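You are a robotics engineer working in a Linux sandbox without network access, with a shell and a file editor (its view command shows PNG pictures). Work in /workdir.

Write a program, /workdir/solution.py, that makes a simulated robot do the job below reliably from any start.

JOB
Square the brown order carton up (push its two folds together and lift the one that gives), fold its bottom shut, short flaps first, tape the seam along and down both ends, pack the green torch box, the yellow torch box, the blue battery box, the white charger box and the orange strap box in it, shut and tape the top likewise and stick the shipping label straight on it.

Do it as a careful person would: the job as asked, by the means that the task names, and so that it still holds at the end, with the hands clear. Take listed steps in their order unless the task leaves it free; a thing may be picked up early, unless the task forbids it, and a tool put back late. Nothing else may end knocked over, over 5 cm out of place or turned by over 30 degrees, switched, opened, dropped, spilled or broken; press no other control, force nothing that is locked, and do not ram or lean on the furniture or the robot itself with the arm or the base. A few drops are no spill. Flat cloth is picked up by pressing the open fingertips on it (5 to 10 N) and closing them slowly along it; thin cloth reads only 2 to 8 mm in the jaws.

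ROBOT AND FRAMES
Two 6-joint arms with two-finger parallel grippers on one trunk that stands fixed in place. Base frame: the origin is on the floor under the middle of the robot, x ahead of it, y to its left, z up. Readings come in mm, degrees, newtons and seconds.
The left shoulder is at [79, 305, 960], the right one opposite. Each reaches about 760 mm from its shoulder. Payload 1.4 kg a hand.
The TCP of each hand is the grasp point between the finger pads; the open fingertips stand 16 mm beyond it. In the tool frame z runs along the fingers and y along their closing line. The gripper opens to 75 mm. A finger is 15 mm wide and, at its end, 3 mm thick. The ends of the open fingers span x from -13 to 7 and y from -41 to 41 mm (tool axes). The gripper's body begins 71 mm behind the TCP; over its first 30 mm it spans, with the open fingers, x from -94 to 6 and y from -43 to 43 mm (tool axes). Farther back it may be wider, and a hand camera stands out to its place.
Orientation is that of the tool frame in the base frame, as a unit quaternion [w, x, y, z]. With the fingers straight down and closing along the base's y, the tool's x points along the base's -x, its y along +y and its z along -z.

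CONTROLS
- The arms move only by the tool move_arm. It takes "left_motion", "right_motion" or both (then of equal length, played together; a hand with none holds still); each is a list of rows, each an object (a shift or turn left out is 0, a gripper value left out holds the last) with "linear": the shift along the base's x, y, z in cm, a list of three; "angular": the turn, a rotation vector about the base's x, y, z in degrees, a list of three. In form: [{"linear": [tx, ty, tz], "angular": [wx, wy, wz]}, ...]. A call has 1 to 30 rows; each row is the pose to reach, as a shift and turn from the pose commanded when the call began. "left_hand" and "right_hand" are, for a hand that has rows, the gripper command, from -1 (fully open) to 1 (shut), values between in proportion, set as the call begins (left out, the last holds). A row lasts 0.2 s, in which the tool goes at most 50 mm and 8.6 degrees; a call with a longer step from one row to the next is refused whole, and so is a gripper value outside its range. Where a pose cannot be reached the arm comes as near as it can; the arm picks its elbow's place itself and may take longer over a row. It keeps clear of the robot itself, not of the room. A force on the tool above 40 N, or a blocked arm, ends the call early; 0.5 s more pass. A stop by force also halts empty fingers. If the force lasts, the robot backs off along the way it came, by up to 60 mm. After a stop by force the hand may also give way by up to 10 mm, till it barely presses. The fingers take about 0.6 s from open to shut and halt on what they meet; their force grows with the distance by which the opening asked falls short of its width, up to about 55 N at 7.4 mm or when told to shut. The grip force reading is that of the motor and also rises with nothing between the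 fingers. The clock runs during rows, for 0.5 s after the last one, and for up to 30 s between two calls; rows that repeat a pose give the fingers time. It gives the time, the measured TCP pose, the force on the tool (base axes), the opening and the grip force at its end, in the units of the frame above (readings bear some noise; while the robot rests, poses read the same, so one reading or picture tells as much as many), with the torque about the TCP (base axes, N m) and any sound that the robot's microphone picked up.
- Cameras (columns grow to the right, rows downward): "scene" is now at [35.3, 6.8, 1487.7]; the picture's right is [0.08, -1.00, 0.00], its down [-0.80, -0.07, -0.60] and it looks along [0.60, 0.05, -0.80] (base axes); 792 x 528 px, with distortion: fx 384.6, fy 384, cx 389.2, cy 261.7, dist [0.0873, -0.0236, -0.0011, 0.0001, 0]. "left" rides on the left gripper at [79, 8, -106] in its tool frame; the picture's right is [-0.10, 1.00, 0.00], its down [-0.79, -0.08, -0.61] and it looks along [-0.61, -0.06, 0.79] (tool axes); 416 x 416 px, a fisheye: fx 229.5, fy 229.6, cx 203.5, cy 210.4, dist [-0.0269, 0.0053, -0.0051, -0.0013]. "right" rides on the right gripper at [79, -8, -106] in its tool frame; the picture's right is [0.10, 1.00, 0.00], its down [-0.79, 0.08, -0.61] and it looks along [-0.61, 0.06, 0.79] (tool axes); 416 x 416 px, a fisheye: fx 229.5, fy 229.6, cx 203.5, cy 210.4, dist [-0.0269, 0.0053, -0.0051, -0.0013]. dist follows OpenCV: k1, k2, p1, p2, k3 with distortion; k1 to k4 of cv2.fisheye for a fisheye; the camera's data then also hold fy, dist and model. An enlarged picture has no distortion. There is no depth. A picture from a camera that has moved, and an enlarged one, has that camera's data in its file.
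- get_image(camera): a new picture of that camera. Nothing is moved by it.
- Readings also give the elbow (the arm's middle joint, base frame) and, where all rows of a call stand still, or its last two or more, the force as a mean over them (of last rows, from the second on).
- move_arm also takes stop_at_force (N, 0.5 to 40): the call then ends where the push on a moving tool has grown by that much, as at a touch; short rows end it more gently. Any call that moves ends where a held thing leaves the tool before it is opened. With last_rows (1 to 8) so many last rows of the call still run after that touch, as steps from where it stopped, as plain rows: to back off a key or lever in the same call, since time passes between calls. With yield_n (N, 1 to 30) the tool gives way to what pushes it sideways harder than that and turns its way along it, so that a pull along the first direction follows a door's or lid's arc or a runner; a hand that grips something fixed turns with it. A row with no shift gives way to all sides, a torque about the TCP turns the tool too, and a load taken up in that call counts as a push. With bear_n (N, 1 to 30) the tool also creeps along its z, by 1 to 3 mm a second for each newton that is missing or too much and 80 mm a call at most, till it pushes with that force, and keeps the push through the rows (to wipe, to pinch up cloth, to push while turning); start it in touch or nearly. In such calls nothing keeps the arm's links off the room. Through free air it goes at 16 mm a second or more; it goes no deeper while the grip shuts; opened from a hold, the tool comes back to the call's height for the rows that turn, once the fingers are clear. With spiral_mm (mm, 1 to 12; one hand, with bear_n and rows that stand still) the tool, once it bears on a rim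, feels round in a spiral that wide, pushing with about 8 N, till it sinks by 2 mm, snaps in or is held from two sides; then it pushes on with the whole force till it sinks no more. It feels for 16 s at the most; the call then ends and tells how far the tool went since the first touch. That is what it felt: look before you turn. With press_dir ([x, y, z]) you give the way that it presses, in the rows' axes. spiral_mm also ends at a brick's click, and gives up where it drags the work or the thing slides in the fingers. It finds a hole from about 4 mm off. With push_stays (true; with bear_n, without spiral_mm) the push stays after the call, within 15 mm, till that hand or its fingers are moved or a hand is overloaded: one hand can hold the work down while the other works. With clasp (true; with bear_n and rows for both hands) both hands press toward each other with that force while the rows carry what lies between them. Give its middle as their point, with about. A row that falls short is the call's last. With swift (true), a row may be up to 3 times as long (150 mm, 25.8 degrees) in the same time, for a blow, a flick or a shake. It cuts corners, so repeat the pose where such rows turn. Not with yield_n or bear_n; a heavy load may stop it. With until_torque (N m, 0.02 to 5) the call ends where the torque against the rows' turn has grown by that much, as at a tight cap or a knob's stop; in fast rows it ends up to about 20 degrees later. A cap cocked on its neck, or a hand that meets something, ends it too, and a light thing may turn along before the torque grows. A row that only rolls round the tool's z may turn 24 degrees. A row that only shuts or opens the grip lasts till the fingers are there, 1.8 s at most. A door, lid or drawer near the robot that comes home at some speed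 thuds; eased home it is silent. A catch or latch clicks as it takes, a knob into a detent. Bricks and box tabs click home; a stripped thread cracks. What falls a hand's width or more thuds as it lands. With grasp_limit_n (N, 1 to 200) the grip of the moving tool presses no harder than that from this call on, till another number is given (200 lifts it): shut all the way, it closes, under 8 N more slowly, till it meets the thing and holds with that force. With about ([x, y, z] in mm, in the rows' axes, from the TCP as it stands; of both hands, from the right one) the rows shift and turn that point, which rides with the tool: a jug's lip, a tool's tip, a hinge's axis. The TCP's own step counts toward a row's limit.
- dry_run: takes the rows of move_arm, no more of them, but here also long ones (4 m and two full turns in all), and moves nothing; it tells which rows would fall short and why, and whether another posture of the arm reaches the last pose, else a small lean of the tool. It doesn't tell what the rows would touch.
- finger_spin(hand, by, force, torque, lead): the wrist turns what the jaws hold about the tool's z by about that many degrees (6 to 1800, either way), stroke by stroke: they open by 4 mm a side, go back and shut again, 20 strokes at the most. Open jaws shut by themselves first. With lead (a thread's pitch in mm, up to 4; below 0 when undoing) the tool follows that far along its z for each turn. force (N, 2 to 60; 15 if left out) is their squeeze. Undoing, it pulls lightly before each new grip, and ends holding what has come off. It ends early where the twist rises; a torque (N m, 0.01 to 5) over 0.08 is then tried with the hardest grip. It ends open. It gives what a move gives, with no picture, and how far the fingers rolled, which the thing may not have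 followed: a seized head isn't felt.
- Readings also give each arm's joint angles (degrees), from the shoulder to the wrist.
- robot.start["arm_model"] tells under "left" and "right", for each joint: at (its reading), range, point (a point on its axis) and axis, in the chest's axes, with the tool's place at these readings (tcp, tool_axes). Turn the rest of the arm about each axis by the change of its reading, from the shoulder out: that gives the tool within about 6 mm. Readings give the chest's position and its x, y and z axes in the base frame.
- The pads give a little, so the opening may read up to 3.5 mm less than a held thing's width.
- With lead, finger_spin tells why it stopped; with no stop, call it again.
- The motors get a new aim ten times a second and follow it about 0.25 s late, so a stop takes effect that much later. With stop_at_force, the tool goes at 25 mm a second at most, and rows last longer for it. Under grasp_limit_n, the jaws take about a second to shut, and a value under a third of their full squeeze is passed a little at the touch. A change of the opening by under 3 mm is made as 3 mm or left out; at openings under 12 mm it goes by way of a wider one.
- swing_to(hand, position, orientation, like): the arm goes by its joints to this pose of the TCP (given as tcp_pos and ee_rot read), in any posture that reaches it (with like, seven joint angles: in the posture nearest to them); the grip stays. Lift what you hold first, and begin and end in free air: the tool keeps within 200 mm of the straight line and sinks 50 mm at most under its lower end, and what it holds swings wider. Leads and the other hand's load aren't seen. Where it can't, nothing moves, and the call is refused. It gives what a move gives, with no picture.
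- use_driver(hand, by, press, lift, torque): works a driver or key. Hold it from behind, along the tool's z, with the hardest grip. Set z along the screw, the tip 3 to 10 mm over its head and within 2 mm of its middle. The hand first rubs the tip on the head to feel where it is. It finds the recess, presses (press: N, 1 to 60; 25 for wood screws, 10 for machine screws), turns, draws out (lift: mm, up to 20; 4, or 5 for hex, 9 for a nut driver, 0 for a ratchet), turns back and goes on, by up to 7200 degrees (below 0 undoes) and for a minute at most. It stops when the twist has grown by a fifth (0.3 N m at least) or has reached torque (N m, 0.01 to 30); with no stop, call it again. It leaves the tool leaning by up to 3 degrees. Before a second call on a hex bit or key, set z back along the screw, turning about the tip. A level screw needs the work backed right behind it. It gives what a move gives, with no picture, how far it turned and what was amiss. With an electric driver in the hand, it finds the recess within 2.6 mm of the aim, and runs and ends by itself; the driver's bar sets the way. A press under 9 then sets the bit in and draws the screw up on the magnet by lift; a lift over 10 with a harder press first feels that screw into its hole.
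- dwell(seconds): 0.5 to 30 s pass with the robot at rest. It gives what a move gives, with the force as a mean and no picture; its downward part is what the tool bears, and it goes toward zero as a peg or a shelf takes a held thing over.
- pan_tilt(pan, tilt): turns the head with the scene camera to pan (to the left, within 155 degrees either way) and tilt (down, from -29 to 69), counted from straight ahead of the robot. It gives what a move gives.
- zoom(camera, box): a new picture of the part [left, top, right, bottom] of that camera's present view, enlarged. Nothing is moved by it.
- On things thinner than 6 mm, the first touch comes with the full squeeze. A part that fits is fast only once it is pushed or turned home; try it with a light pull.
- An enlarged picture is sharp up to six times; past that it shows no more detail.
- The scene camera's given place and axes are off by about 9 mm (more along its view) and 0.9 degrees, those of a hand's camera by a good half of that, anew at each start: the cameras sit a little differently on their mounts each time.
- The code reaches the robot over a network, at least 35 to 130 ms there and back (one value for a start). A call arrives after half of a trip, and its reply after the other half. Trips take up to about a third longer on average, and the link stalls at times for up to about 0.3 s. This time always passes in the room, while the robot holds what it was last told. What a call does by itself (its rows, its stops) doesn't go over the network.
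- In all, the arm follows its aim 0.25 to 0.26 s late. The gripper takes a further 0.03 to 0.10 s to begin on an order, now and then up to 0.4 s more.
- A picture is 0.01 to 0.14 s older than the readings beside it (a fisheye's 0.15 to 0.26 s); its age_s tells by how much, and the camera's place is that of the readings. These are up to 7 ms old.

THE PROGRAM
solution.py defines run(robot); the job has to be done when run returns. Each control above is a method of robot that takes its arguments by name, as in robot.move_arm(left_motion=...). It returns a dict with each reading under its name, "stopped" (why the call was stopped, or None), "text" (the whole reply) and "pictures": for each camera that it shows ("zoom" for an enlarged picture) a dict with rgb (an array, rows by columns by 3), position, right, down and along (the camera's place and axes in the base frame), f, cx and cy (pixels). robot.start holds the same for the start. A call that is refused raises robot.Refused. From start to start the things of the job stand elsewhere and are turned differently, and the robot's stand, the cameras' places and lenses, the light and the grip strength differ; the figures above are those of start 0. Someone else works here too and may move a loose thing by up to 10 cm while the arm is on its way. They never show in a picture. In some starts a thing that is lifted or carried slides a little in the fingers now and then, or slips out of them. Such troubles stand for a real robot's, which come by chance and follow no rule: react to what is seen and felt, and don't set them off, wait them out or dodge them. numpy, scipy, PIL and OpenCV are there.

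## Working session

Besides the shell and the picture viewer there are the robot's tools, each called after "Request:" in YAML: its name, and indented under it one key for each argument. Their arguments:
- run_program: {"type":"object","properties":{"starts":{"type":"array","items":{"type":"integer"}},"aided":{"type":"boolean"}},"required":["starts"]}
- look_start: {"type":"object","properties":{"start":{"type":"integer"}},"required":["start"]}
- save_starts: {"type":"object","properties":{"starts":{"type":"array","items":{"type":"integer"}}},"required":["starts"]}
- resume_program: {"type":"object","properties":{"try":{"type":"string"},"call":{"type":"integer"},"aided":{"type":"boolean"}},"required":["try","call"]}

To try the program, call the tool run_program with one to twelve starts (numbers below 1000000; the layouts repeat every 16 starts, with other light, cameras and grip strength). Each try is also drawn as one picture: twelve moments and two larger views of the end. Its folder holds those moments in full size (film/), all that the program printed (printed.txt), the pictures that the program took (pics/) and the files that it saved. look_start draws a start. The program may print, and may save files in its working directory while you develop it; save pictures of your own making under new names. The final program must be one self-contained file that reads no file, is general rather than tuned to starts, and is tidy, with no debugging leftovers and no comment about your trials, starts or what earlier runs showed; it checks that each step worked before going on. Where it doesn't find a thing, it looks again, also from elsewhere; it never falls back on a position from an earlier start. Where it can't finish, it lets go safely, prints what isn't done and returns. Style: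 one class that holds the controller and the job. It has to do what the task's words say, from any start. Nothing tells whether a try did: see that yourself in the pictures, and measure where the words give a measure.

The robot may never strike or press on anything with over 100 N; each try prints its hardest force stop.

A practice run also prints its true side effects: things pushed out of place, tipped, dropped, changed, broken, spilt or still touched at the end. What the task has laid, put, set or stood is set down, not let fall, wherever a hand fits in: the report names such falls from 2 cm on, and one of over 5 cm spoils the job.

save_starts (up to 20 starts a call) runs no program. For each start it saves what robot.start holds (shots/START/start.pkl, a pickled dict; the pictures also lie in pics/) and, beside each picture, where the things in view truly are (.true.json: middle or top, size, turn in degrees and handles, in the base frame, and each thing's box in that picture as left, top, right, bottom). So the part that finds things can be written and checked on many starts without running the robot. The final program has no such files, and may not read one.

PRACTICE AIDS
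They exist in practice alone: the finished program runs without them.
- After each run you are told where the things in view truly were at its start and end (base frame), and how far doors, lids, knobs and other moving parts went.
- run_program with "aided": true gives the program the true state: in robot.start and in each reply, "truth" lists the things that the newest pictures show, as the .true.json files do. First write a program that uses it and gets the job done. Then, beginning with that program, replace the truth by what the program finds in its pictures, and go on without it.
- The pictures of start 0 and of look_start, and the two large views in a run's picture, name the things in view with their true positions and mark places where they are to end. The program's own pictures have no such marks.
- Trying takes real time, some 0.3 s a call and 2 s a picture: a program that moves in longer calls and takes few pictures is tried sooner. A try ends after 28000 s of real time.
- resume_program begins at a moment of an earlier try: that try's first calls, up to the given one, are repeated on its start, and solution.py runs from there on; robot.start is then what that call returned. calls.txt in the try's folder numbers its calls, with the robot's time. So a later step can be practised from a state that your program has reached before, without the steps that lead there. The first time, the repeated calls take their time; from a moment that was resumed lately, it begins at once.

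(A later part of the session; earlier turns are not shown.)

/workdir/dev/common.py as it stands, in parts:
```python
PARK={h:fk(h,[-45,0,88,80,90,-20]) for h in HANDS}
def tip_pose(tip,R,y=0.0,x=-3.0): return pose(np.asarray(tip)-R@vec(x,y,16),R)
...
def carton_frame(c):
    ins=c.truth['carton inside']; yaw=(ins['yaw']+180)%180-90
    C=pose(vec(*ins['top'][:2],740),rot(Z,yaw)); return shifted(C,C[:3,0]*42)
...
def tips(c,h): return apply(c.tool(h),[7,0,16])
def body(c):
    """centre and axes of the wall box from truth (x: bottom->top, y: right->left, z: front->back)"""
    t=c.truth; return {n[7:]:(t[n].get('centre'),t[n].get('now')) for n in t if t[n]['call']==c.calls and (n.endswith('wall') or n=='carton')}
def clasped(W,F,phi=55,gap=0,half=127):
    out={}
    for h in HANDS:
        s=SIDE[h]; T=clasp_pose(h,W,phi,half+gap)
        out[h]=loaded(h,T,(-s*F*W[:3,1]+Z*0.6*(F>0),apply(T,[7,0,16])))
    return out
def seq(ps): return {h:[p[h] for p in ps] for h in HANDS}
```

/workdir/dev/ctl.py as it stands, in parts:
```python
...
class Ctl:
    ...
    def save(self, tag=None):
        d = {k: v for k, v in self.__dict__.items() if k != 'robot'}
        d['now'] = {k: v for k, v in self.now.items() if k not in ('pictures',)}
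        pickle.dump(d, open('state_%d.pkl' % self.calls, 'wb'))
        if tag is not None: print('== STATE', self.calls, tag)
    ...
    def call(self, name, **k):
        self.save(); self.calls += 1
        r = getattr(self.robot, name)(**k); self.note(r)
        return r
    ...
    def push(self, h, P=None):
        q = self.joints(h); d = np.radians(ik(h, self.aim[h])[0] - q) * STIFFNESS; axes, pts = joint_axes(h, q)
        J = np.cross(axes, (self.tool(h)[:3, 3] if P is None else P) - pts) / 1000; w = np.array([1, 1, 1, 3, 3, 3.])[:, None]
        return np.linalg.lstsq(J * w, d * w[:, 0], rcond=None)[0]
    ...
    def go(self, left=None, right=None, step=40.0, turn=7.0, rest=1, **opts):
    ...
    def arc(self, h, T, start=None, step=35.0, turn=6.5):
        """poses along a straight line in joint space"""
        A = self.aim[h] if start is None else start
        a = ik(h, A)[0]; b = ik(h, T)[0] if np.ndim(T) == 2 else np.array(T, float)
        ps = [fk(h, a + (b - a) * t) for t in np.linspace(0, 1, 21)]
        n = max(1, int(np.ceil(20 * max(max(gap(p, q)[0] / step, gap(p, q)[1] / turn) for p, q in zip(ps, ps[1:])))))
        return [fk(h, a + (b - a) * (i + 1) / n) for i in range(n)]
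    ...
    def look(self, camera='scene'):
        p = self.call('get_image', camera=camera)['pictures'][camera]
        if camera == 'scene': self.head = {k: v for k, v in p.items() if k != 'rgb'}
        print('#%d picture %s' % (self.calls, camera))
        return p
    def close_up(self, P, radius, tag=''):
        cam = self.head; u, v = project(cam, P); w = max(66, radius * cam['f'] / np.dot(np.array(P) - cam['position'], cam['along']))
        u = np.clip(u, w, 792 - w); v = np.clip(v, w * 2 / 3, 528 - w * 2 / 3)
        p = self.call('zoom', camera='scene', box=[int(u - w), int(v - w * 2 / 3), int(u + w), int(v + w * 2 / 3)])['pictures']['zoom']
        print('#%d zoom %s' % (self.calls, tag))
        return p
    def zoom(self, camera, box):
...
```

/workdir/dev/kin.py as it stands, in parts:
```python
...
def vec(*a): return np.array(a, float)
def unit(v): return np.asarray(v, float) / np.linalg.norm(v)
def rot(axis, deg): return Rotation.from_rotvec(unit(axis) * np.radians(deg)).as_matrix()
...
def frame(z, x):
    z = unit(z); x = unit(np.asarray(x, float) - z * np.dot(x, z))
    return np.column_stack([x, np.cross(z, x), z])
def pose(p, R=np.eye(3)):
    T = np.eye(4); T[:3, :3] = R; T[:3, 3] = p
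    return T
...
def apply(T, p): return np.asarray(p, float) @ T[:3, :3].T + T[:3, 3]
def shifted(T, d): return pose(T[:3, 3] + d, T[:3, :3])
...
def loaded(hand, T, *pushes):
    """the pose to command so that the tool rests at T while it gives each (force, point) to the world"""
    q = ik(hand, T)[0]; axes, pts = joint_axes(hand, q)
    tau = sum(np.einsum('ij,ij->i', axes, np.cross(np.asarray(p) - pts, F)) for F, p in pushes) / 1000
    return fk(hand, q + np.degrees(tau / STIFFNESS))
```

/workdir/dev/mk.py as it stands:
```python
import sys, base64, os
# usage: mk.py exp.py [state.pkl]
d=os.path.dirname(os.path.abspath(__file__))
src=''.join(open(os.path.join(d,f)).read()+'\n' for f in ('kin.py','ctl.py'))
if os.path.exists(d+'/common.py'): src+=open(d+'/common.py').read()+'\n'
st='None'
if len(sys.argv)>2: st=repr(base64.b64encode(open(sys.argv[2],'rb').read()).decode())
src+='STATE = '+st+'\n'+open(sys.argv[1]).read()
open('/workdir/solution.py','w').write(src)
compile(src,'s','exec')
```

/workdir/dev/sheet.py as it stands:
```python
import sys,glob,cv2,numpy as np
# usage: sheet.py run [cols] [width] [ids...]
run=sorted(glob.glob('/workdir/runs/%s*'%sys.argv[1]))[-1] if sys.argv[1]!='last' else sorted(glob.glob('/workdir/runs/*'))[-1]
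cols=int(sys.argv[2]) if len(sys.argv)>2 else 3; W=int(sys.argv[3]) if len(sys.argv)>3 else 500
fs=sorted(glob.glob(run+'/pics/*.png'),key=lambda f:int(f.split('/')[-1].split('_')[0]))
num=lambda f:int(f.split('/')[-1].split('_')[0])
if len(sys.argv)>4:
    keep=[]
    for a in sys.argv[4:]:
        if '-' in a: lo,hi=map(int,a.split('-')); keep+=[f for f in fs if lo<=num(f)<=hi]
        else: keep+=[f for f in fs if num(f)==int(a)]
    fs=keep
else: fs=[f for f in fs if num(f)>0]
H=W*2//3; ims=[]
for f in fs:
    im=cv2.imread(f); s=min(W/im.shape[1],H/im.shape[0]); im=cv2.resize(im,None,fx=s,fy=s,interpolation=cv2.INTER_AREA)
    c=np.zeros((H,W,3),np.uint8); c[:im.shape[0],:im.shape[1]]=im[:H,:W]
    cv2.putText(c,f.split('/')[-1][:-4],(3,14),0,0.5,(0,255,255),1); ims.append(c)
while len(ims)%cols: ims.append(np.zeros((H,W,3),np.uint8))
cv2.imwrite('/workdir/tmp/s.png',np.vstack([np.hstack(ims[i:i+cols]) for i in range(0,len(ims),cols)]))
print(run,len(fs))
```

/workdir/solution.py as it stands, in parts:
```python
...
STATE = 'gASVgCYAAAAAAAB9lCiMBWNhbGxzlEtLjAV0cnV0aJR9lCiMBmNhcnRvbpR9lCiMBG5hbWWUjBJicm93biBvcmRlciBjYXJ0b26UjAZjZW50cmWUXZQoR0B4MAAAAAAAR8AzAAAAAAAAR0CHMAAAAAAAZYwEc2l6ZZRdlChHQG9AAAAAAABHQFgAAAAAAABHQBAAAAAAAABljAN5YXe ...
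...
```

```bash
cd /workdir; cat >> dev/common.py <<'EOF'
def square(c,yc=0):
    c.go(left=c.arc('left',PARK['left']),right=c.arc('right',PARK['right']),grip={'left':0,'right':0})
    c.look()
    C=carton_frame(c); RC=C[:3,:3]; mid=apply(C,[0,-120,60]); lean=rot(Y,-20); shift=(yc-C[1,3])/RC[1,1]
    def both(F,a,t=None,tl=None,dy=0,down=0,up=10,d=12):
        if t is None: t=np.interp(a,[30,55,100,125],[8,0,-15,-20]); tl=np.interp(a,[30,55,100,125],[20,30,50,62])
        fold=vec(0,dy-127-180*np.cos(np.radians(a)),4+180*np.sin(np.radians(a))); u=unit(vec(0,dy+127,4)-fold); R=rot(X,t)@lean@frame(-Z,-X)
        T=C@pose(fold+R@vec(-4,-5,d-16),R)
        tip=apply(C,[0,dy+129,up]); L1=tip_pose(tip,RC@rot(X,-tl)@lean@frame(-Z,-X),x=6)
        return dict(left=loaded('left',L1,(RC@(-F*u*vec(1,1,0.3)+vec(0,0,-down)),tip)),right=loaded('right',T,(RC@(F*u+vec(0,0,0.6 if a>2 else -1)),apply(C,fold))))
    low=lambda F,a,t,tl,down=2.5: both(F,a,t,tl,0,down,0,9)
    def see(tag):
        c.close_up(mid,300); t=c.truth; print('>>',tag,t['carton left wall']['now'],t['carton back wall']['now'],t['carton left wall']['centre'],'P',c.push('right'),c.push('left'))
    b=low(0,2,8,8,0); L0=shifted(b['left'],RC@vec(0,18,0)); R0=shifted(b['right'],RC@vec(0,-16,0))
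    c.go(left=c.arc('left',shifted(L0,vec(0,0,80))),right=c.arc('right',shifted(R0,vec(0,0,80))))
    c.go(left=[shifted(L0,vec(0,0,20)),shifted(L0,vec(0,0,-2))],right=[shifted(R0,vec(0,0,20)),shifted(R0,vec(0,0,-2))],step=10,rest=2)
    c.go(**low(8,2,8,10),step=8,rest=2)
    c.go(**seq([low(8,8,10,12),low(10,22,12,20)]),step=8,rest=1)
    for F in (18,22,26,30):
        ok=c.go(**low(F,22,12,20),step=8,rest=3); see(F)
        if not ok or c.truth['carton back wall']['now']<172: break
    c.go(**low(6,28,10,20),step=12,rest=2)
    c.go(**seq([both(4,45,up=0),both(4,55,up=7),both(4,70,dy=shift/2,up=7),both(4,85,dy=shift),both(4,100,dy=shift),both(4,115,dy=shift),both(4,127,dy=shift)]),step=10,rest=2); see('over')
    c.go(**seq([both(0,a,dy=shift) for a in (110,95,80,65)]),step=15,rest=2); see('back')
    c.go(left=shifted(c.aim['left'],vec(0,30,60)),right=shifted(c.aim['right'],vec(0,-40,20)),rest=2); see('free')
EOF
cat > dev/e9.py <<'EOF'
def run(robot):
    c=Ctl(robot,STATE); c.verbose=False
    square(c,0); c.save('squared')
    t=c.truth; k=np.array(t['carton back wall']['centre']); yaw=(t['carton back wall']['yaw']+180)%180-90 if 'yaw' in t['carton back wall'] else 0
    lw=np.array(t['carton left wall']['centre']); print(t['carton back wall'],t['carton left wall'],t.get('carton'))
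    yaw=(t['carton']['yaw']+180)%180-90
    P=lw-rot(Z,yaw)@vec(0,127,0); P[2]=850; W=lambda P,p,yaw=yaw: pose(P,rot(Z,yaw)@rot(Y,p))
    F=10
    def see(t):
        c.close_up(P+vec(0,0,70),260); b=body(c); print('>>',t,b.get('left wall'),b.get('right wall'),b.get('back wall'),'gap %.1f'%np.linalg.norm(tips(c,'left')-tips(c,'right')),c.push('left'))
    g=clasped(W(P+vec(0,0,30),30),0,gap=40)
    c.go(left=c.arc('left',g['left']),right=c.arc('right',g['right']),grip={'left':60,'right':60})
    c.go(**clasped(W(P,30),0,gap=5),step=15,rest=1)
    c.go(**clasped(W(P,30),F),step=8,rest=2); see('clasp'); c.save('clasp')
    P=vec(420,0,850); W=lambda P,p: pose(P,rot(Y,p))
    c.go(**clasped(W(P+vec(0,0,90),30),F),step=15,rest=1); see('up')
    for p in (36,48,66,90,120): c.go(**clasped(W(P+vec(0,0,90),p),F),step=10,turn=3,rest=1); see(p)
    c.save()
EOF
python3 dev/mk.py dev/e9.py
```

```text
(no output)
```

Request:
run_program:
  starts: [9]
  aided: true

```text
start 9: the program ran to its end; ended at 62 s after 38 calls; force stops 0; side effects: none; picture: runs/026_start9/film.png
truly, at the start (base frame, mm): brown order carton middle [399.0, 126.0, 742.0], turned -87.0 degrees; green torch box middle [551.0, 375.0, 776.0], turned -128.0 degrees; brown order carton inside top [357.0, 124.0, 833.0], turned -87.0 degrees; yellow torch box middle [480.0, 431.0, 776.0], turned -128.0 degrees; blue battery box middle [450.0, 521.0, 759.0], turned -128.0 degrees; white charger box middle [385.0, 440.0, 765.0], turned -128.0 degrees; orange strap box middle [363.0, 524.0, 760.0], turned -128.0 degrees; shipping label middle [488.0, -412.0, 823.0], turned -83.0 degrees; brown order carton back bottom flap middle [314.0, -58.0, 752.0], turned to 0.0 degrees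 (shut 90.0, open 0.0); brown order carton front bottom flap middle [305.0, 122.0, 742.0], turned to 0.0 degrees (shut 90.0, open 0.0); brown order carton back wall middle [407.0, -54.0, 752.0], turned to 178.0 degrees (shut 90.0, open 0.0); brown order carton left bottom flap middle [308.0, 157.0, 749.0], turned to 0.0 degrees (shut 90.0, open 0.0); order board middle [457.0, 449.0, 744.0], turned -128.0 degrees; brown order carton left wall middle [397.0, 161.0, 749.0], turned to 2.0 degrees (shut 90.0, open 0.0); brown order carton back top flap middle [501.0, -49.0, 752.0], turned to 0.0 degrees (shut 90.0, open 0.0); brown order carton left top flap middle [487.0, 165.0, 749.0], turned to 0.0 degrees (shut 90.0, open 0.0)
truly, at the end (base frame, mm): brown order carton middle [390.0, 77.0, 742.0], turned -89.0 degrees; green torch box middle [551.0, 375.0, 776.0], turned -128.0 degrees; brown order carton inside top [348.0, 76.0, 833.0], turned -89.0 degrees; yellow torch box middle [480.0, 431.0, 776.0], turned -128.0 degrees; blue battery box middle [450.0, 521.0, 759.0], turned -128.0 degrees; white charger box middle [385.0, 440.0, 765.0], turned -128.0 degrees; orange strap box middle [363.0, 524.0, 760.0], turned -128.0 degrees; shipping label middle [488.0, -412.0, 823.0], turned -83.0 degrees; brown order carton left wall middle [388.0, 162.0, 825.0], turned to 62.6 degrees (shut 90.0, open 0.0); brown order carton back wall middle [393.0, -6.0, 905.0], turned to 117.4 degrees (shut 90.0, open 0.0); brown order carton right wall middle [395.0, -91.0, 823.0], turned to 62.6 degrees (shut 90.0, open 0.0); brown order carton left top flap middle [478.0, 165.0, 825.0], turned to -0.0 degrees (shut 90.0, open 0.0); brown order carton back top flap middle [486.0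, -3.0, 905.0], turned to -0.0 degrees (shut 90.0, open 0.0); brown order carton right top flap middle [485.0, -89.0, 823.0], turned to -0.1 degrees (shut 90.0, open 0.0); brown order carton left bottom flap middle [298.0, 160.0, 825.0], turned to -0.0 degrees (shut 90.0, open 0.0); brown order carton back bottom flap middle [299.0, -8.0, 905.0], turned to 0.0 degrees (shut 90.0, open 0.0)
truly, parts that move: brown order carton back bottom flap turns from 90 (shut) to 0 (open) degrees: 0 at the start, -0.1 to 0 on the way, 0 at the end; brown order carton front bottom flap turns from 90 (shut) to 0 (open) degrees: 0 at the start, 0 to 0.2 on the way, 0.2 at the end; brown order carton back wall turns from 90 (shut) to 0 (open) degrees: 178 at the start, 45 to 178 on the way, 117.4 at the end; brown order carton left bottom flap turns from 90 (shut) to 0 (open) degrees: 0 at the start, -0.1 to 0 on the way, -0 at the end; brown order carton left wall turns from 90 (shut) to 0 (open) degrees: 2 at the start, 2 to 135 on the way, 62.6 at the end; brown order carton back top flap turns from 90 (shut) to 0 (open) degrees: 0 at the start, 0 to 0 on the way, -0 at the end; brown order carton left top flap turns from 90 (shut) to 0 (open) degrees: 0 at the start, 0 to 0 on the way, -0 at the end; brown order carton right bottom flap turns from 90 (shut) to 0 (open) degrees: -0.1 at the start, -0.1 to -0.1 on the way, -0.1 at the end
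#2 picture scene
#8 zoom 
>> 18 2.1 177.9 [397.0, 164.0, 761.0] P [-1.3 17.3 -1.3] [  1.  -17.4  -1.2]
#10 zoom 
>> 22 2.1 177.9 [397.0, 164.0, 761.0] P [-1.5 21.1 -2.1] [  1.1 -21.4  -0.8]
#12 zoom 
>> 26 2.1 177.9 [397.0, 164.0, 761.0] P [-1.8 24.9 -2.7] [  1.1 -25.3  -0.3]
#14 zoom 
>> 30 22.7 157.3 [397.0, 167.0, 780.0] P [-1.9 28.1 -4.2] [  1.1 -28.7   0.7]
#18 zoom 
>> over 135.0 45.0 [393.0, 182.0, 832.0] P [-0.   2.  -1.8] [ 0.2 -1.1  0.9]
#20 zoom 
>> back 67.2 112.8 [401.0, 87.0, 827.0] P [-0.2 -0.   0.4] [ 0.1 -0.2  0.4]
#22 zoom 
>> free 64.0 116.0 [401.0, 82.0, 825.0] P [-0.5  0.1  1.3] [-0.2  0.2  0.6]
== STATE 22 squared
{'name': 'brown order carton back wall', 'centre': [414.0, -84.0, 907.0], 'moves': 'turns', 'axis': [-1.0, -0.07, 0.0], 'pivot': [423.0, -208.0, 905.0], 'now': 116.0, 'shut_open': [90.0, 0.0], 'call': 22} {'name': 'brown order carton left wall', 'centre': [401.0, 82.0, 825.0], 'moves': 'turns', 'axis': [-1.0, -0.07, 0.0], 'pivot': [405.0, 41.0, 906.0], 'now': 64.0, 'shut_open': [90.0, 0.0], 'call': 22} {'name': 'brown order carton', 'centre': [408.0, -5.0, 742.0], 'size': [250.0, 96.0, 4.0], 'yaw': -86.0, 'tilt': 0, 'foot_top_z': [740.0, 743.0], 'call': 22}
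#26 zoom 
>> clasp ([397.0, 91.0, 818.0], 54.9) ([420.0, -161.0, 816.0], 54.9) ([413.0, -87.0, 893.0], 125.1) gap 259.3 [  2.  -11.   -0.4]
== STATE 26 clasp
#28 zoom 
>> up ([400.0, 148.0, 845.0], 52.1) ([397.0, -102.0, 888.0], 52.1) ([412.0, -19.0, 947.0], 127.9) gap 226.4 [-0.3 -2.2  1.3]
#30 zoom 
>> 36 ([398.0, 153.0, 843.0], 51.2) ([396.0, -97.0, 886.0], 51.2) ([409.0, -15.0, 944.0], 128.8) gap 223.2 [ 0.  -2.   0.6]
#32 zoom 
>> 48 ([388.0, 162.0, 825.0], 62.6) ([395.0, -91.0, 823.0], 62.6) ([393.0, -6.0, 905.0], 117.4) gap 215.2 [0.  0.1 0. ]
#34 zoom 
>> 66 ([388.0, 162.0, 825.0], 62.6) ([395.0, -91.0, 823.0], 62.6) ([393.0, -6.0, 905.0], 117.4) gap 214.2 [ 0.  -0.2 -0.2]
#36 zoom 
>> 90 ([388.0, 162.0, 825.0], 62.6) ([395.0, -91.0, 823.0], 62.6) ([393.0, -6.0, 905.0], 117.4) gap 215.0 [ 0.1 -0.4 -0.3]
#38 zoom 
>> 120 ([388.0, 162.0, 825.0], 62.6) ([395.0, -91.0, 823.0], 62.6) ([393.0, -6.0, 905.0], 117.4) gap 214.4 [-0.2 -0.5 -0.4]
```

```bash
cd /workdir; sed -n 15,20p runs/026_start9/calls.txt; cat > dev/e9b.py <<'EOF'
def run(robot):
    c=Ctl(robot,STATE); c.verbose=False
    C=pose([399,126,740],rot(Z,3)); RC=C[:3,:3]; mid=vec(400,30,800); lean=rot(Y,-20); shift=-126
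    def right(a,d=12,F=1.0):
        t=np.interp(a,[30,55,100,125,160],[8,0,-15,-20,-20])
        fold=vec(0,shift-127-180*np.cos(np.radians(a)),4+180*np.sin(np.radians(a))); u=vec(0,np.sin(np.radians(a)),np.cos(np.radians(a))); R=rot(X,t)@lean@frame(-Z,-X)
        return loaded('right',C@pose(fold+R@vec(-4,-5,d-16),R),(RC@(F*u),apply(C,fold)))
    def see(tag):
        c.close_up(mid,300); t=c.truth; print('>>',tag,t['carton left wall']['now'],t['carton back wall']['now'],t['carton left wall']['centre'],t['carton']['centre'],t['carton']['yaw'],'P',c.push('right'),tips(c,'right'))
    L=c.aim['left']; c.go(left=shifted(L,-L[:3,2]*130),step=20); see('left out')
    for a in (135,143,150): c.go(right=right(a),step=10,rest=2); see(a)
    c.go(right=[right(a,F=0) for a in (135,120,105,90,75,60)],step=15,rest=2); see('back')
    c.go(right=shifted(c.aim['right'],vec(0,-40,20)),rest=2); see('free'); c.save('free')
EOF
python3 dev/mk.py dev/e9b.py runs/026_start9/state_18.pkl
```

```text
15 26.2 s move_arm
16 32.8 s move_arm
17 35.0 s move_arm
18 35.0 s zoom
19 39.4 s move_arm
20 39.4 s zoom
```

Request:
resume_program:
  try: "026_start9"
  call: 18
  aided: true

```text
start 9: the program ran to its end; ended at 49 s after 12 calls; force stops 0; side effects: none; picture: runs/027_start9/film.png
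truly, at the start (base frame, mm): brown order carton middle [399.0, 126.0, 742.0], turned -87.0 degrees; green torch box middle [551.0, 375.0, 776.0], turned -128.0 degrees; brown order carton inside top [357.0, 124.0, 833.0], turned -87.0 degrees; yellow torch box middle [480.0, 431.0, 776.0], turned -128.0 degrees; blue battery box middle [450.0, 521.0, 759.0], turned -128.0 degrees; white charger box middle [385.0, 440.0, 765.0], turned -128.0 degrees; orange strap box middle [363.0, 524.0, 760.0], turned -128.0 degrees; shipping label middle [488.0, -412.0, 823.0], turned -83.0 degrees; brown order carton back bottom flap middle [314.0, -58.0, 752.0], turned to 0.0 degrees (shut 90.0, open 0.0); brown order carton front bottom flap middle [305.0, 122.0, 742.0], turned to 0.0 degrees (shut 90.0, open 0.0); brown order carton back wall middle [407.0, -54.0, 752.0], turned to 178.0 degrees (shut 90.0, open 0.0); brown order carton left bottom flap middle [308.0, 157.0, 749.0], turned to 0.0 degrees (shut 90.0, open 0.0); order board middle [457.0, 449.0, 744.0], turned -128.0 degrees; brown order carton left wall middle [397.0, 161.0, 749.0], turned to 2.0 degrees (shut 90.0, open 0.0); brown order carton back top flap middle [501.0, -49.0, 752.0], turned to 0.0 degrees (shut 90.0, open 0.0); brown order carton left top flap middle [487.0, 165.0, 749.0], turned to 0.0 degrees (shut 90.0, open 0.0)
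truly, at the end (base frame, mm): brown order carton middle [406.0, 0.0, 742.0], turned -85.0 degrees; green torch box middle [551.0, 375.0, 776.0], turned -128.0 degrees; brown order carton inside top [364.0, -4.0, 833.0], turned -85.0 degrees; yellow torch box middle [480.0, 431.0, 776.0], turned -128.0 degrees; blue battery box middle [450.0, 521.0, 759.0], turned -128.0 degrees; white charger box middle [385.0, 440.0, 765.0], turned -128.0 degrees; orange strap box middle [363.0, 524.0, 760.0], turned -128.0 degrees; shipping label middle [488.0, -412.0, 823.0], turned -83.0 degrees; brown order carton left wall middle [395.0, 129.0, 834.0], turned to 91.6 degrees (shut 90.0, open 0.0); brown order carton left bottom flap middle [306.0, 121.0, 834.0], turned to -0.1 degrees (shut 90.0, open 0.0); red tape gun middle [405.0, -278.0, 777.0], turned -1.0 degrees; brown order carton right wall middle [416.0, -124.0, 834.0], turned to 91.6 degrees (shut 90.0, open 0.0); brown order carton left top flap middle [485.0, 136.0, 834.0], turned to -0.0 degrees (shut 90.0, open 0.0); brown order carton right bottom flap middle [327.0, -132.0, 834.0], turned to -0.1 degrees (shut 90.0, open 0.0); brown order carton right top flap middle [506.0, -117.0, 834.0], turned to -0.1 degrees (shut 90.0, open 0.0); packing tools board middle [416.0, -350.0, 744.0], turned -83.0 degrees
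truly, parts that move: brown order carton back bottom flap turns from 90 (shut) to 0 (open) degrees: 0 at the start, -0.1 to 0 on the way, -0.1 at the end; brown order carton front bottom flap turns from 90 (shut) to 0 (open) degrees: 0 at the start, 0 to 0.2 on the way, 0.2 at the end; brown order carton back wall turns from 90 (shut) to 0 (open) degrees: 178 at the start, 45 to 178 on the way, 45 at the end; brown order carton left bottom flap turns from 90 (shut) to 0 (open) degrees: 0 at the start, -0.1 to 0 on the way, -0.1 at the end; brown order carton left wall turns from 90 (shut) to 0 (open) degrees: 2 at the start, 2 to 135 on the way, 91.6 at the end; brown order carton back top flap turns from 90 (shut) to 0 (open) degrees: 0 at the start, 0 to 0 on the way, -0 at the end; brown order carton left top flap turns from 90 (shut) to 0 (open) degrees: 0 at the start, 0 to 0 on the way, -0 at the end; brown order carton front top flap turns from 90 (shut) to 0 (open) degrees: 0.1 at the start, 0.1 to 0.3 on the way, 0.3 at the end
#20 zoom 
>> left out 131.8 48.2 [391.0, 185.0, 810.0] [407.0, -1.0, 742.0] -85.0 P [-0.   1.3 -1.2] [407.6 -17.  874.3]
#22 zoom 
>> 135 135.0 45.0 [390.0, 189.0, 806.0] [407.0, -1.0, 742.0] -85.0 P [ 0.3  0.8 -2.7] [407.7  -9.9 867.8]
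#24 zoom 
>> 143 135.0 45.0 [390.0, 189.0, 806.0] [407.0, -1.0, 742.0] -85.0 P [ 0.5  2.9 -6.9] [408.2 -10.5 864.6]
#26 zoom 
>> 150 135.0 45.0 [390.0, 189.0, 806.0] [407.0, -1.0, 742.0] -85.0 P [  0.7   4.5 -10.2] [409.6 -13.4 860.2]
#28 zoom 
>> back 91.6 45.0 [395.0, 129.0, 834.0] [406.0, 0.0, 742.0] -85.0 P [-0.3  0.   0.9] [ 418.5 -222.2  886.3]
#30 zoom 
>> free 91.6 45.0 [395.0, 129.0, 834.0] [406.0, 0.0, 742.0] -85.0 P [-0.2  0.   1.1] [ 418.  -261.7  905.5]
== STATE 30 free
```

```bash
cd /workdir; cat > dev/e9c.py <<'EOF'
def run(robot):
    c=Ctl(robot,STATE); c.verbose=False
    P=vec(405.5,2.5,850); W=lambda P,p,yaw=5: pose(P,rot(Z,yaw)@rot(Y,p))
    F=10
    def see(t):
        c.close_up(P+vec(0,0,70),260); b=body(c); print('>>',t,b.get('left wall'),b.get('right wall'),b.get('back wall'),'gap %.1f'%np.linalg.norm(tips(c,'left')-tips(c,'right')),c.push('left'))
    g=clasped(W(P+vec(0,0,30),30),0,gap=40)
    c.go(left=c.arc('left',g['left']),right=c.arc('right',g['right']),grip={'left':60,'right':60})
    c.go(**clasped(W(P,30),0,gap=5),step=15,rest=1)
    c.go(**clasped(W(P,30),F),step=8,rest=2); see('clasp'); c.save('clasp')
    P=vec(420,0,850); W=lambda P,p: pose(P,rot(Y,p))
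    c.go(**clasped(W(P+vec(0,0,90),30),F),step=15,rest=1); see('up')
    for p in (36,48,66,90,120): c.go(**clasped(W(P+vec(0,0,90),p),F),step=10,turn=3,rest=1); see(p)
    c.save()
EOF
python3 dev/mk.py dev/e9c.py runs/027_start9/state_30.pkl
```

```text
(no output)
```

Request:
resume_program:
  try: "027_start9"
  call: 30
  aided: true

```text
start 9: the program ran to its end; ended at 70 s after 16 calls; force stops 0; side effects: od carton back top is still touched; picture: runs/028_start9/film.png
truly, at the start (base frame, mm): brown order carton middle [399.0, 126.0, 742.0], turned -87.0 degrees; green torch box middle [551.0, 375.0, 776.0], turned -128.0 degrees; brown order carton inside top [357.0, 124.0, 833.0], turned -87.0 degrees; yellow torch box middle [480.0, 431.0, 776.0], turned -128.0 degrees; blue battery box middle [450.0, 521.0, 759.0], turned -128.0 degrees; white charger box middle [385.0, 440.0, 765.0], turned -128.0 degrees; orange strap box middle [363.0, 524.0, 760.0], turned -128.0 degrees; shipping label middle [488.0, -412.0, 823.0], turned -83.0 degrees; brown order carton back bottom flap middle [314.0, -58.0, 752.0], turned to 0.0 degrees (shut 90.0, open 0.0); brown order carton front bottom flap middle [305.0, 122.0, 742.0], turned to 0.0 degrees (shut 90.0, open 0.0); brown order carton back wall middle [407.0, -54.0, 752.0], turned to 178.0 degrees (shut 90.0, open 0.0); brown order carton left bottom flap middle [308.0, 157.0, 749.0], turned to 0.0 degrees (shut 90.0, open 0.0); order board middle [457.0, 449.0, 744.0], turned -128.0 degrees; brown order carton left wall middle [397.0, 161.0, 749.0], turned to 2.0 degrees (shut 90.0, open 0.0); brown order carton back top flap middle [501.0, -49.0, 752.0], turned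 to 0.0 degrees (shut 90.0, open 0.0); brown order carton left top flap middle [487.0, 165.0, 749.0], turned to 0.0 degrees (shut 90.0, open 0.0)
truly, at the end (base frame, mm): brown order carton middle [395.0, -13.0, 742.0], turned -91.0 degrees; green torch box middle [551.0, 375.0, 776.0], turned -128.0 degrees; yellow torch box middle [480.0, 431.0, 776.0], turned -128.0 degrees; blue battery box middle [450.0, 521.0, 759.0], turned -128.0 degrees; white charger box middle [385.0, 440.0, 765.0], turned -128.0 degrees; orange strap box middle [363.0, 524.0, 760.0], turned -128.0 degrees; shipping label middle [488.0, -412.0, 823.0], turned -83.0 degrees; brown order carton left wall middle [397.0, 113.0, 834.0], turned to 89.2 degrees (shut 90.0, open 0.0); brown order carton back wall middle [395.0, -15.0, 925.0], turned to 90.8 degrees (shut 90.0, open 0.0); brown order carton right wall middle [392.0, -141.0, 834.0], turned to 89.2 degrees (shut 90.0, open 0.0); brown order carton back top flap middle [489.0, -17.0, 925.0], turned to 0.3 degrees (shut 90.0, open 0.0); brown order carton left top flap middle [487.0, 111.0, 834.0], turned to -0.0 degrees (shut 90.0, open 0.0); brown order carton right top flap middle [482.0, -143.0, 833.0], turned to -0.1 degrees (shut 90.0, open 0.0); brown order carton left bottom flap middle [307.0, 115.0, 834.0], turned to -0.1 degrees (shut 90.0, open 0.0); brown order carton back bottom flap middle [301.0, -13.0, 925.0], turned to 0.1 degrees (shut 90.0, open 0.0); brown order carton right bottom flap middle [302.0, -139.0, 833.0], turned to -0.1 degrees (shut 90.0, open 0.0)
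truly, parts that move: brown order carton back bottom flap turns from 90 (shut) to 0 (open) degrees: 0 at the start, -0.1 to 0.1 on the way, 0.1 at the end; brown order carton front bottom flap turns from 90 (shut) to 0 (open) degrees: 0 at the start, 0 to 0.2 on the way, 0.2 at the end; brown order carton back wall turns from 90 (shut) to 0 (open) degrees: 178 at the start, 45 to 178 on the way, 90.8 at the end; brown order carton left bottom flap turns from 90 (shut) to 0 (open) degrees: 0 at the start, -0.1 to 0 on the way, -0.1 at the end; brown order carton left wall turns from 90 (shut) to 0 (open) degrees: 2 at the start, 2 to 135 on the way, 89.2 at the end; brown order carton back top flap turns from 90 (shut) to 0 (open) degrees: 0 at the start, 0 to 0.3 on the way, 0.3 at the end; brown order carton left top flap turns from 90 (shut) to 0 (open) degrees: 0 at the start, 0 to 0 on the way, -0 at the end; brown order carton right wall turns from 90 (shut) to 0 (open) degrees: 135 at the start, 89.2 to 135 on the way, 89.2 at the end
#34 zoom 
>> clasp ([394.0, 125.0, 834.0], 90.8) ([416.0, -128.0, 834.0], 90.8) ([405.0, 0.0, 925.0], 89.2) gap 248.5 [ 1.4 -8.4  0.2]
== STATE 34 clasp
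#36 zoom 
>> up ([424.0, 123.0, 919.0], 97.0) ([406.0, -130.0, 903.0], 97.0) ([415.0, 2.0, 1003.0], 83.0) gap 247.8 [-0.7 -8.   1.2]
#38 zoom 
>> 36 ([432.0, 108.0, 916.0], 116.8) ([396.0, -129.0, 833.0], 116.8) ([415.0, 0.0, 965.0], 63.2) gap 227.5 [-0.6 -3.9  0.8]
#40 zoom 
>> 48 ([415.0, 108.0, 918.0], 115.3) ([393.0, -130.0, 833.0], 115.3) ([405.0, -3.0, 967.0], 64.7) gap 222.9 [-0.3 -2.2  0.4]
#42 zoom 
>> 66 ([397.0, 113.0, 834.0], 89.2) ([392.0, -141.0, 834.0], 89.2) ([395.0, -15.0, 925.0], 90.8) gap 215.2 [ 0.  -0.5  0. ]
#44 zoom 
>> 90 ([397.0, 113.0, 834.0], 89.2) ([392.0, -141.0, 834.0], 89.2) ([395.0, -15.0, 925.0], 90.8) gap 214.5 [ 0.3 -0.6 -0.4]
#46 zoom 
>> 120 ([397.0, 113.0, 834.0], 89.2) ([392.0, -141.0, 834.0], 89.2) ([395.0, -15.0, 925.0], 90.8) gap 214.1 [-0.1 -0.4 -0.4]
```

```bash
cd /workdir; ls runs/028_start9/pics | head -20; cat runs/028_start9/calls.txt | tail -17; python3 dev/sheet.py last 2 700 34 36 38 40
```

```text
040_zoom.json
040_zoom.png
045_zoom.json
045_zoom.png
048_zoom.json
048_zoom.png
050_zoom.json
050_zoom.png
052_zoom.json
052_zoom.png
055_zoom.json
055_zoom.png
057_zoom.json
057_zoom.png
060_zoom.json
060_zoom.png
30 49.2 s zoom
31 53.4 s move_arm
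32 55.0 s move_arm
33 56.7 s move_arm
34 56.8 s zoom
35 59.0 s move_arm
36 59.0 s zoom
37 60.4 s move_arm
38 60.5 s zoom
39 62.2 s move_arm
40 62.3 s zoom
41 64.5 s move_arm
42 64.5 s zoom
43 67.1 s move_arm
44 67.2 s zoom
45 70.2 s move_arm
46 70.2 s zoom
/workdir/runs/028_start9 1
```

View /workdir/tmp/s.png

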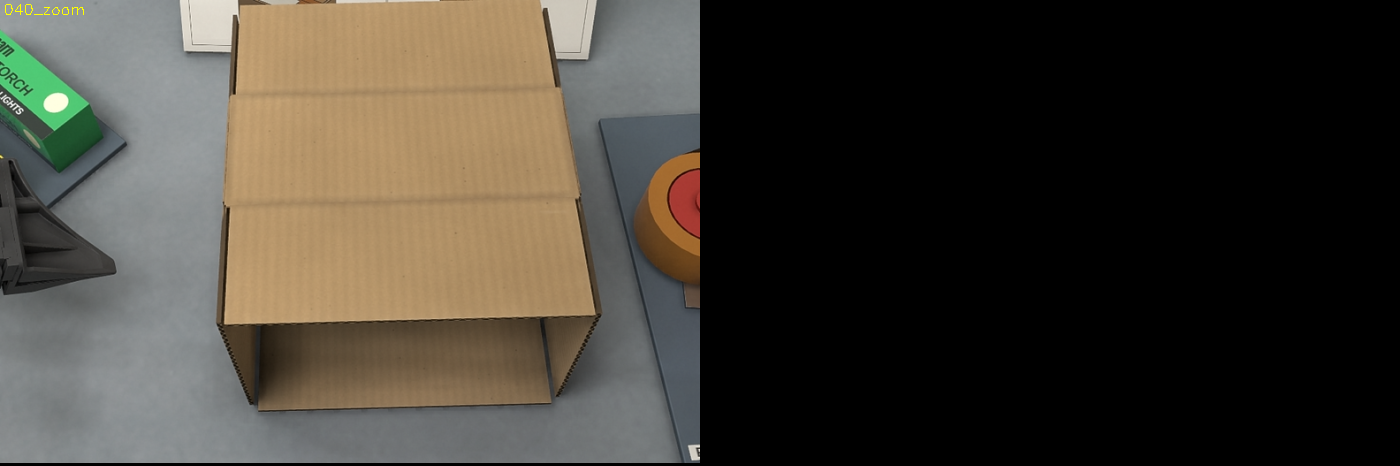

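```bash
cd /workdir; python3 dev/sheet.py last 2 700 45 48 50 52
```

```text
/workdir/runs/028_start9 4
```

View /workdir/tmp/s.png

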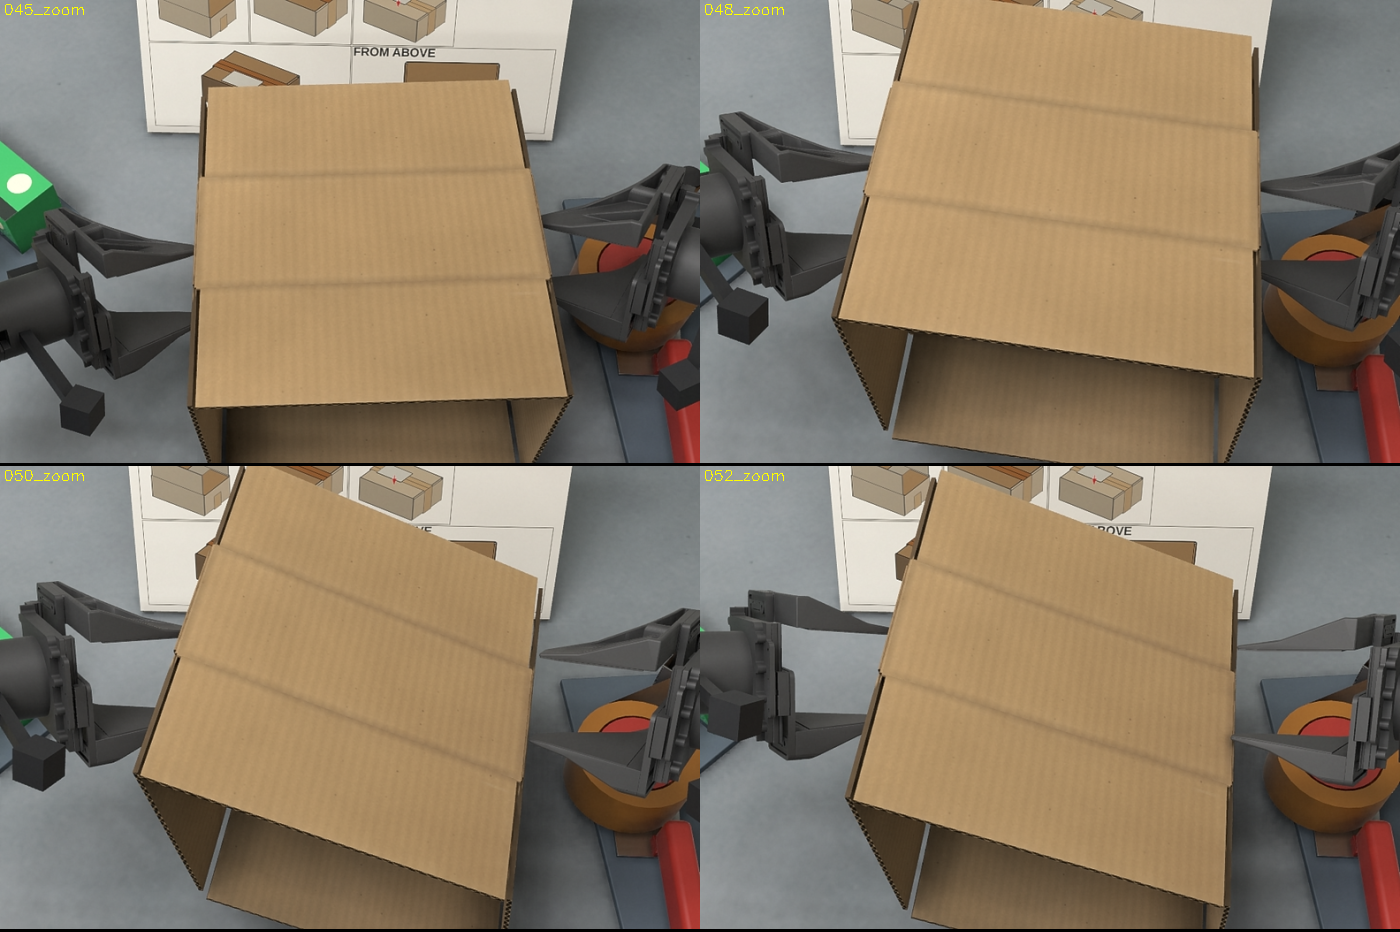

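```bash
cd /workdir; grep -l "clasp=True" runs/*/solution.py; python3 - <<'EOF'
import re
s=open('dev/common.py').read()
s=s.replace("see('over')\n","c.call('dwell',seconds=10); see('over')\n")
s=s.replace("c.close_up(mid,300); t=c.truth; print('>>',tag,t['carton left wall']['now'],t['carton back wall']['now'],t['carton left wall']['centre'],'P',c.push('right'),c.push('left'))",
"c.close_up(mid*vec(1,0.3,1),350); t=c.truth; print('>>',tag,t['carton left wall']['now'],t['carton back wall']['now'],end='; ')")
open('dev/common.py','w').write(s)
s=open('dev/ctl.py').read()
s=s.replace("        print('#%d zoom %s' % (self.calls, tag))\n","        if self.verbose: print('#%d zoom %s' % (self.calls, tag))\n")
open('dev/ctl.py','w').write(s)
EOF
cat > dev/e9.py <<'EOF'
def run(robot):
    c=Ctl(robot,STATE); c.verbose=False
    square(c,0); c.save('squared'); c.look()
    t=c.truth; w=t['carton back wall']; ax=np.array(w['axis']); yaw=np.degrees(np.arctan(ax[1]/ax[0]))
    P=np.array(w['centre']); P[2]=850; W=lambda P,p,yaw=yaw: pose(P,rot(Z,yaw)@rot(Y,p))
    F=10
    def see(t):
        c.close_up(P+vec(0,0,70),260); b=body(c); print('>>',c.calls,t,b.get('left wall'),b.get('right wall'),'gap %.1f'%np.linalg.norm(tips(c,'left')-tips(c,'right')),c.push('left'))
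        return c.push('left')[1]<-5
    g=clasped(W(P+vec(0,0,30),30),0,gap=40)
    c.go(left=c.arc('left',g['left']),right=c.arc('right',g['right']),grip={'left':60,'right':60})
    c.go(**clasped(W(P,30),0,gap=5),step=15,rest=1)
    c.go(**clasped(W(P,30),F),step=8,rest=2); see('clasp')
    P=vec(420,0,850); W=lambda P,p: pose(P,rot(Y,p))
    c.go(**clasped(W(P+vec(0,0,90),30),F),step=15,rest=1); see('up')
    for p in (48,90,120):
        c.go(**clasped(W(P+vec(0,0,90),p),F),step=10,turn=5,rest=1)
        if not see(p): break
    c.save()
EOF
python3 dev/mk.py dev/e9.py
```

```text
(no output)
```

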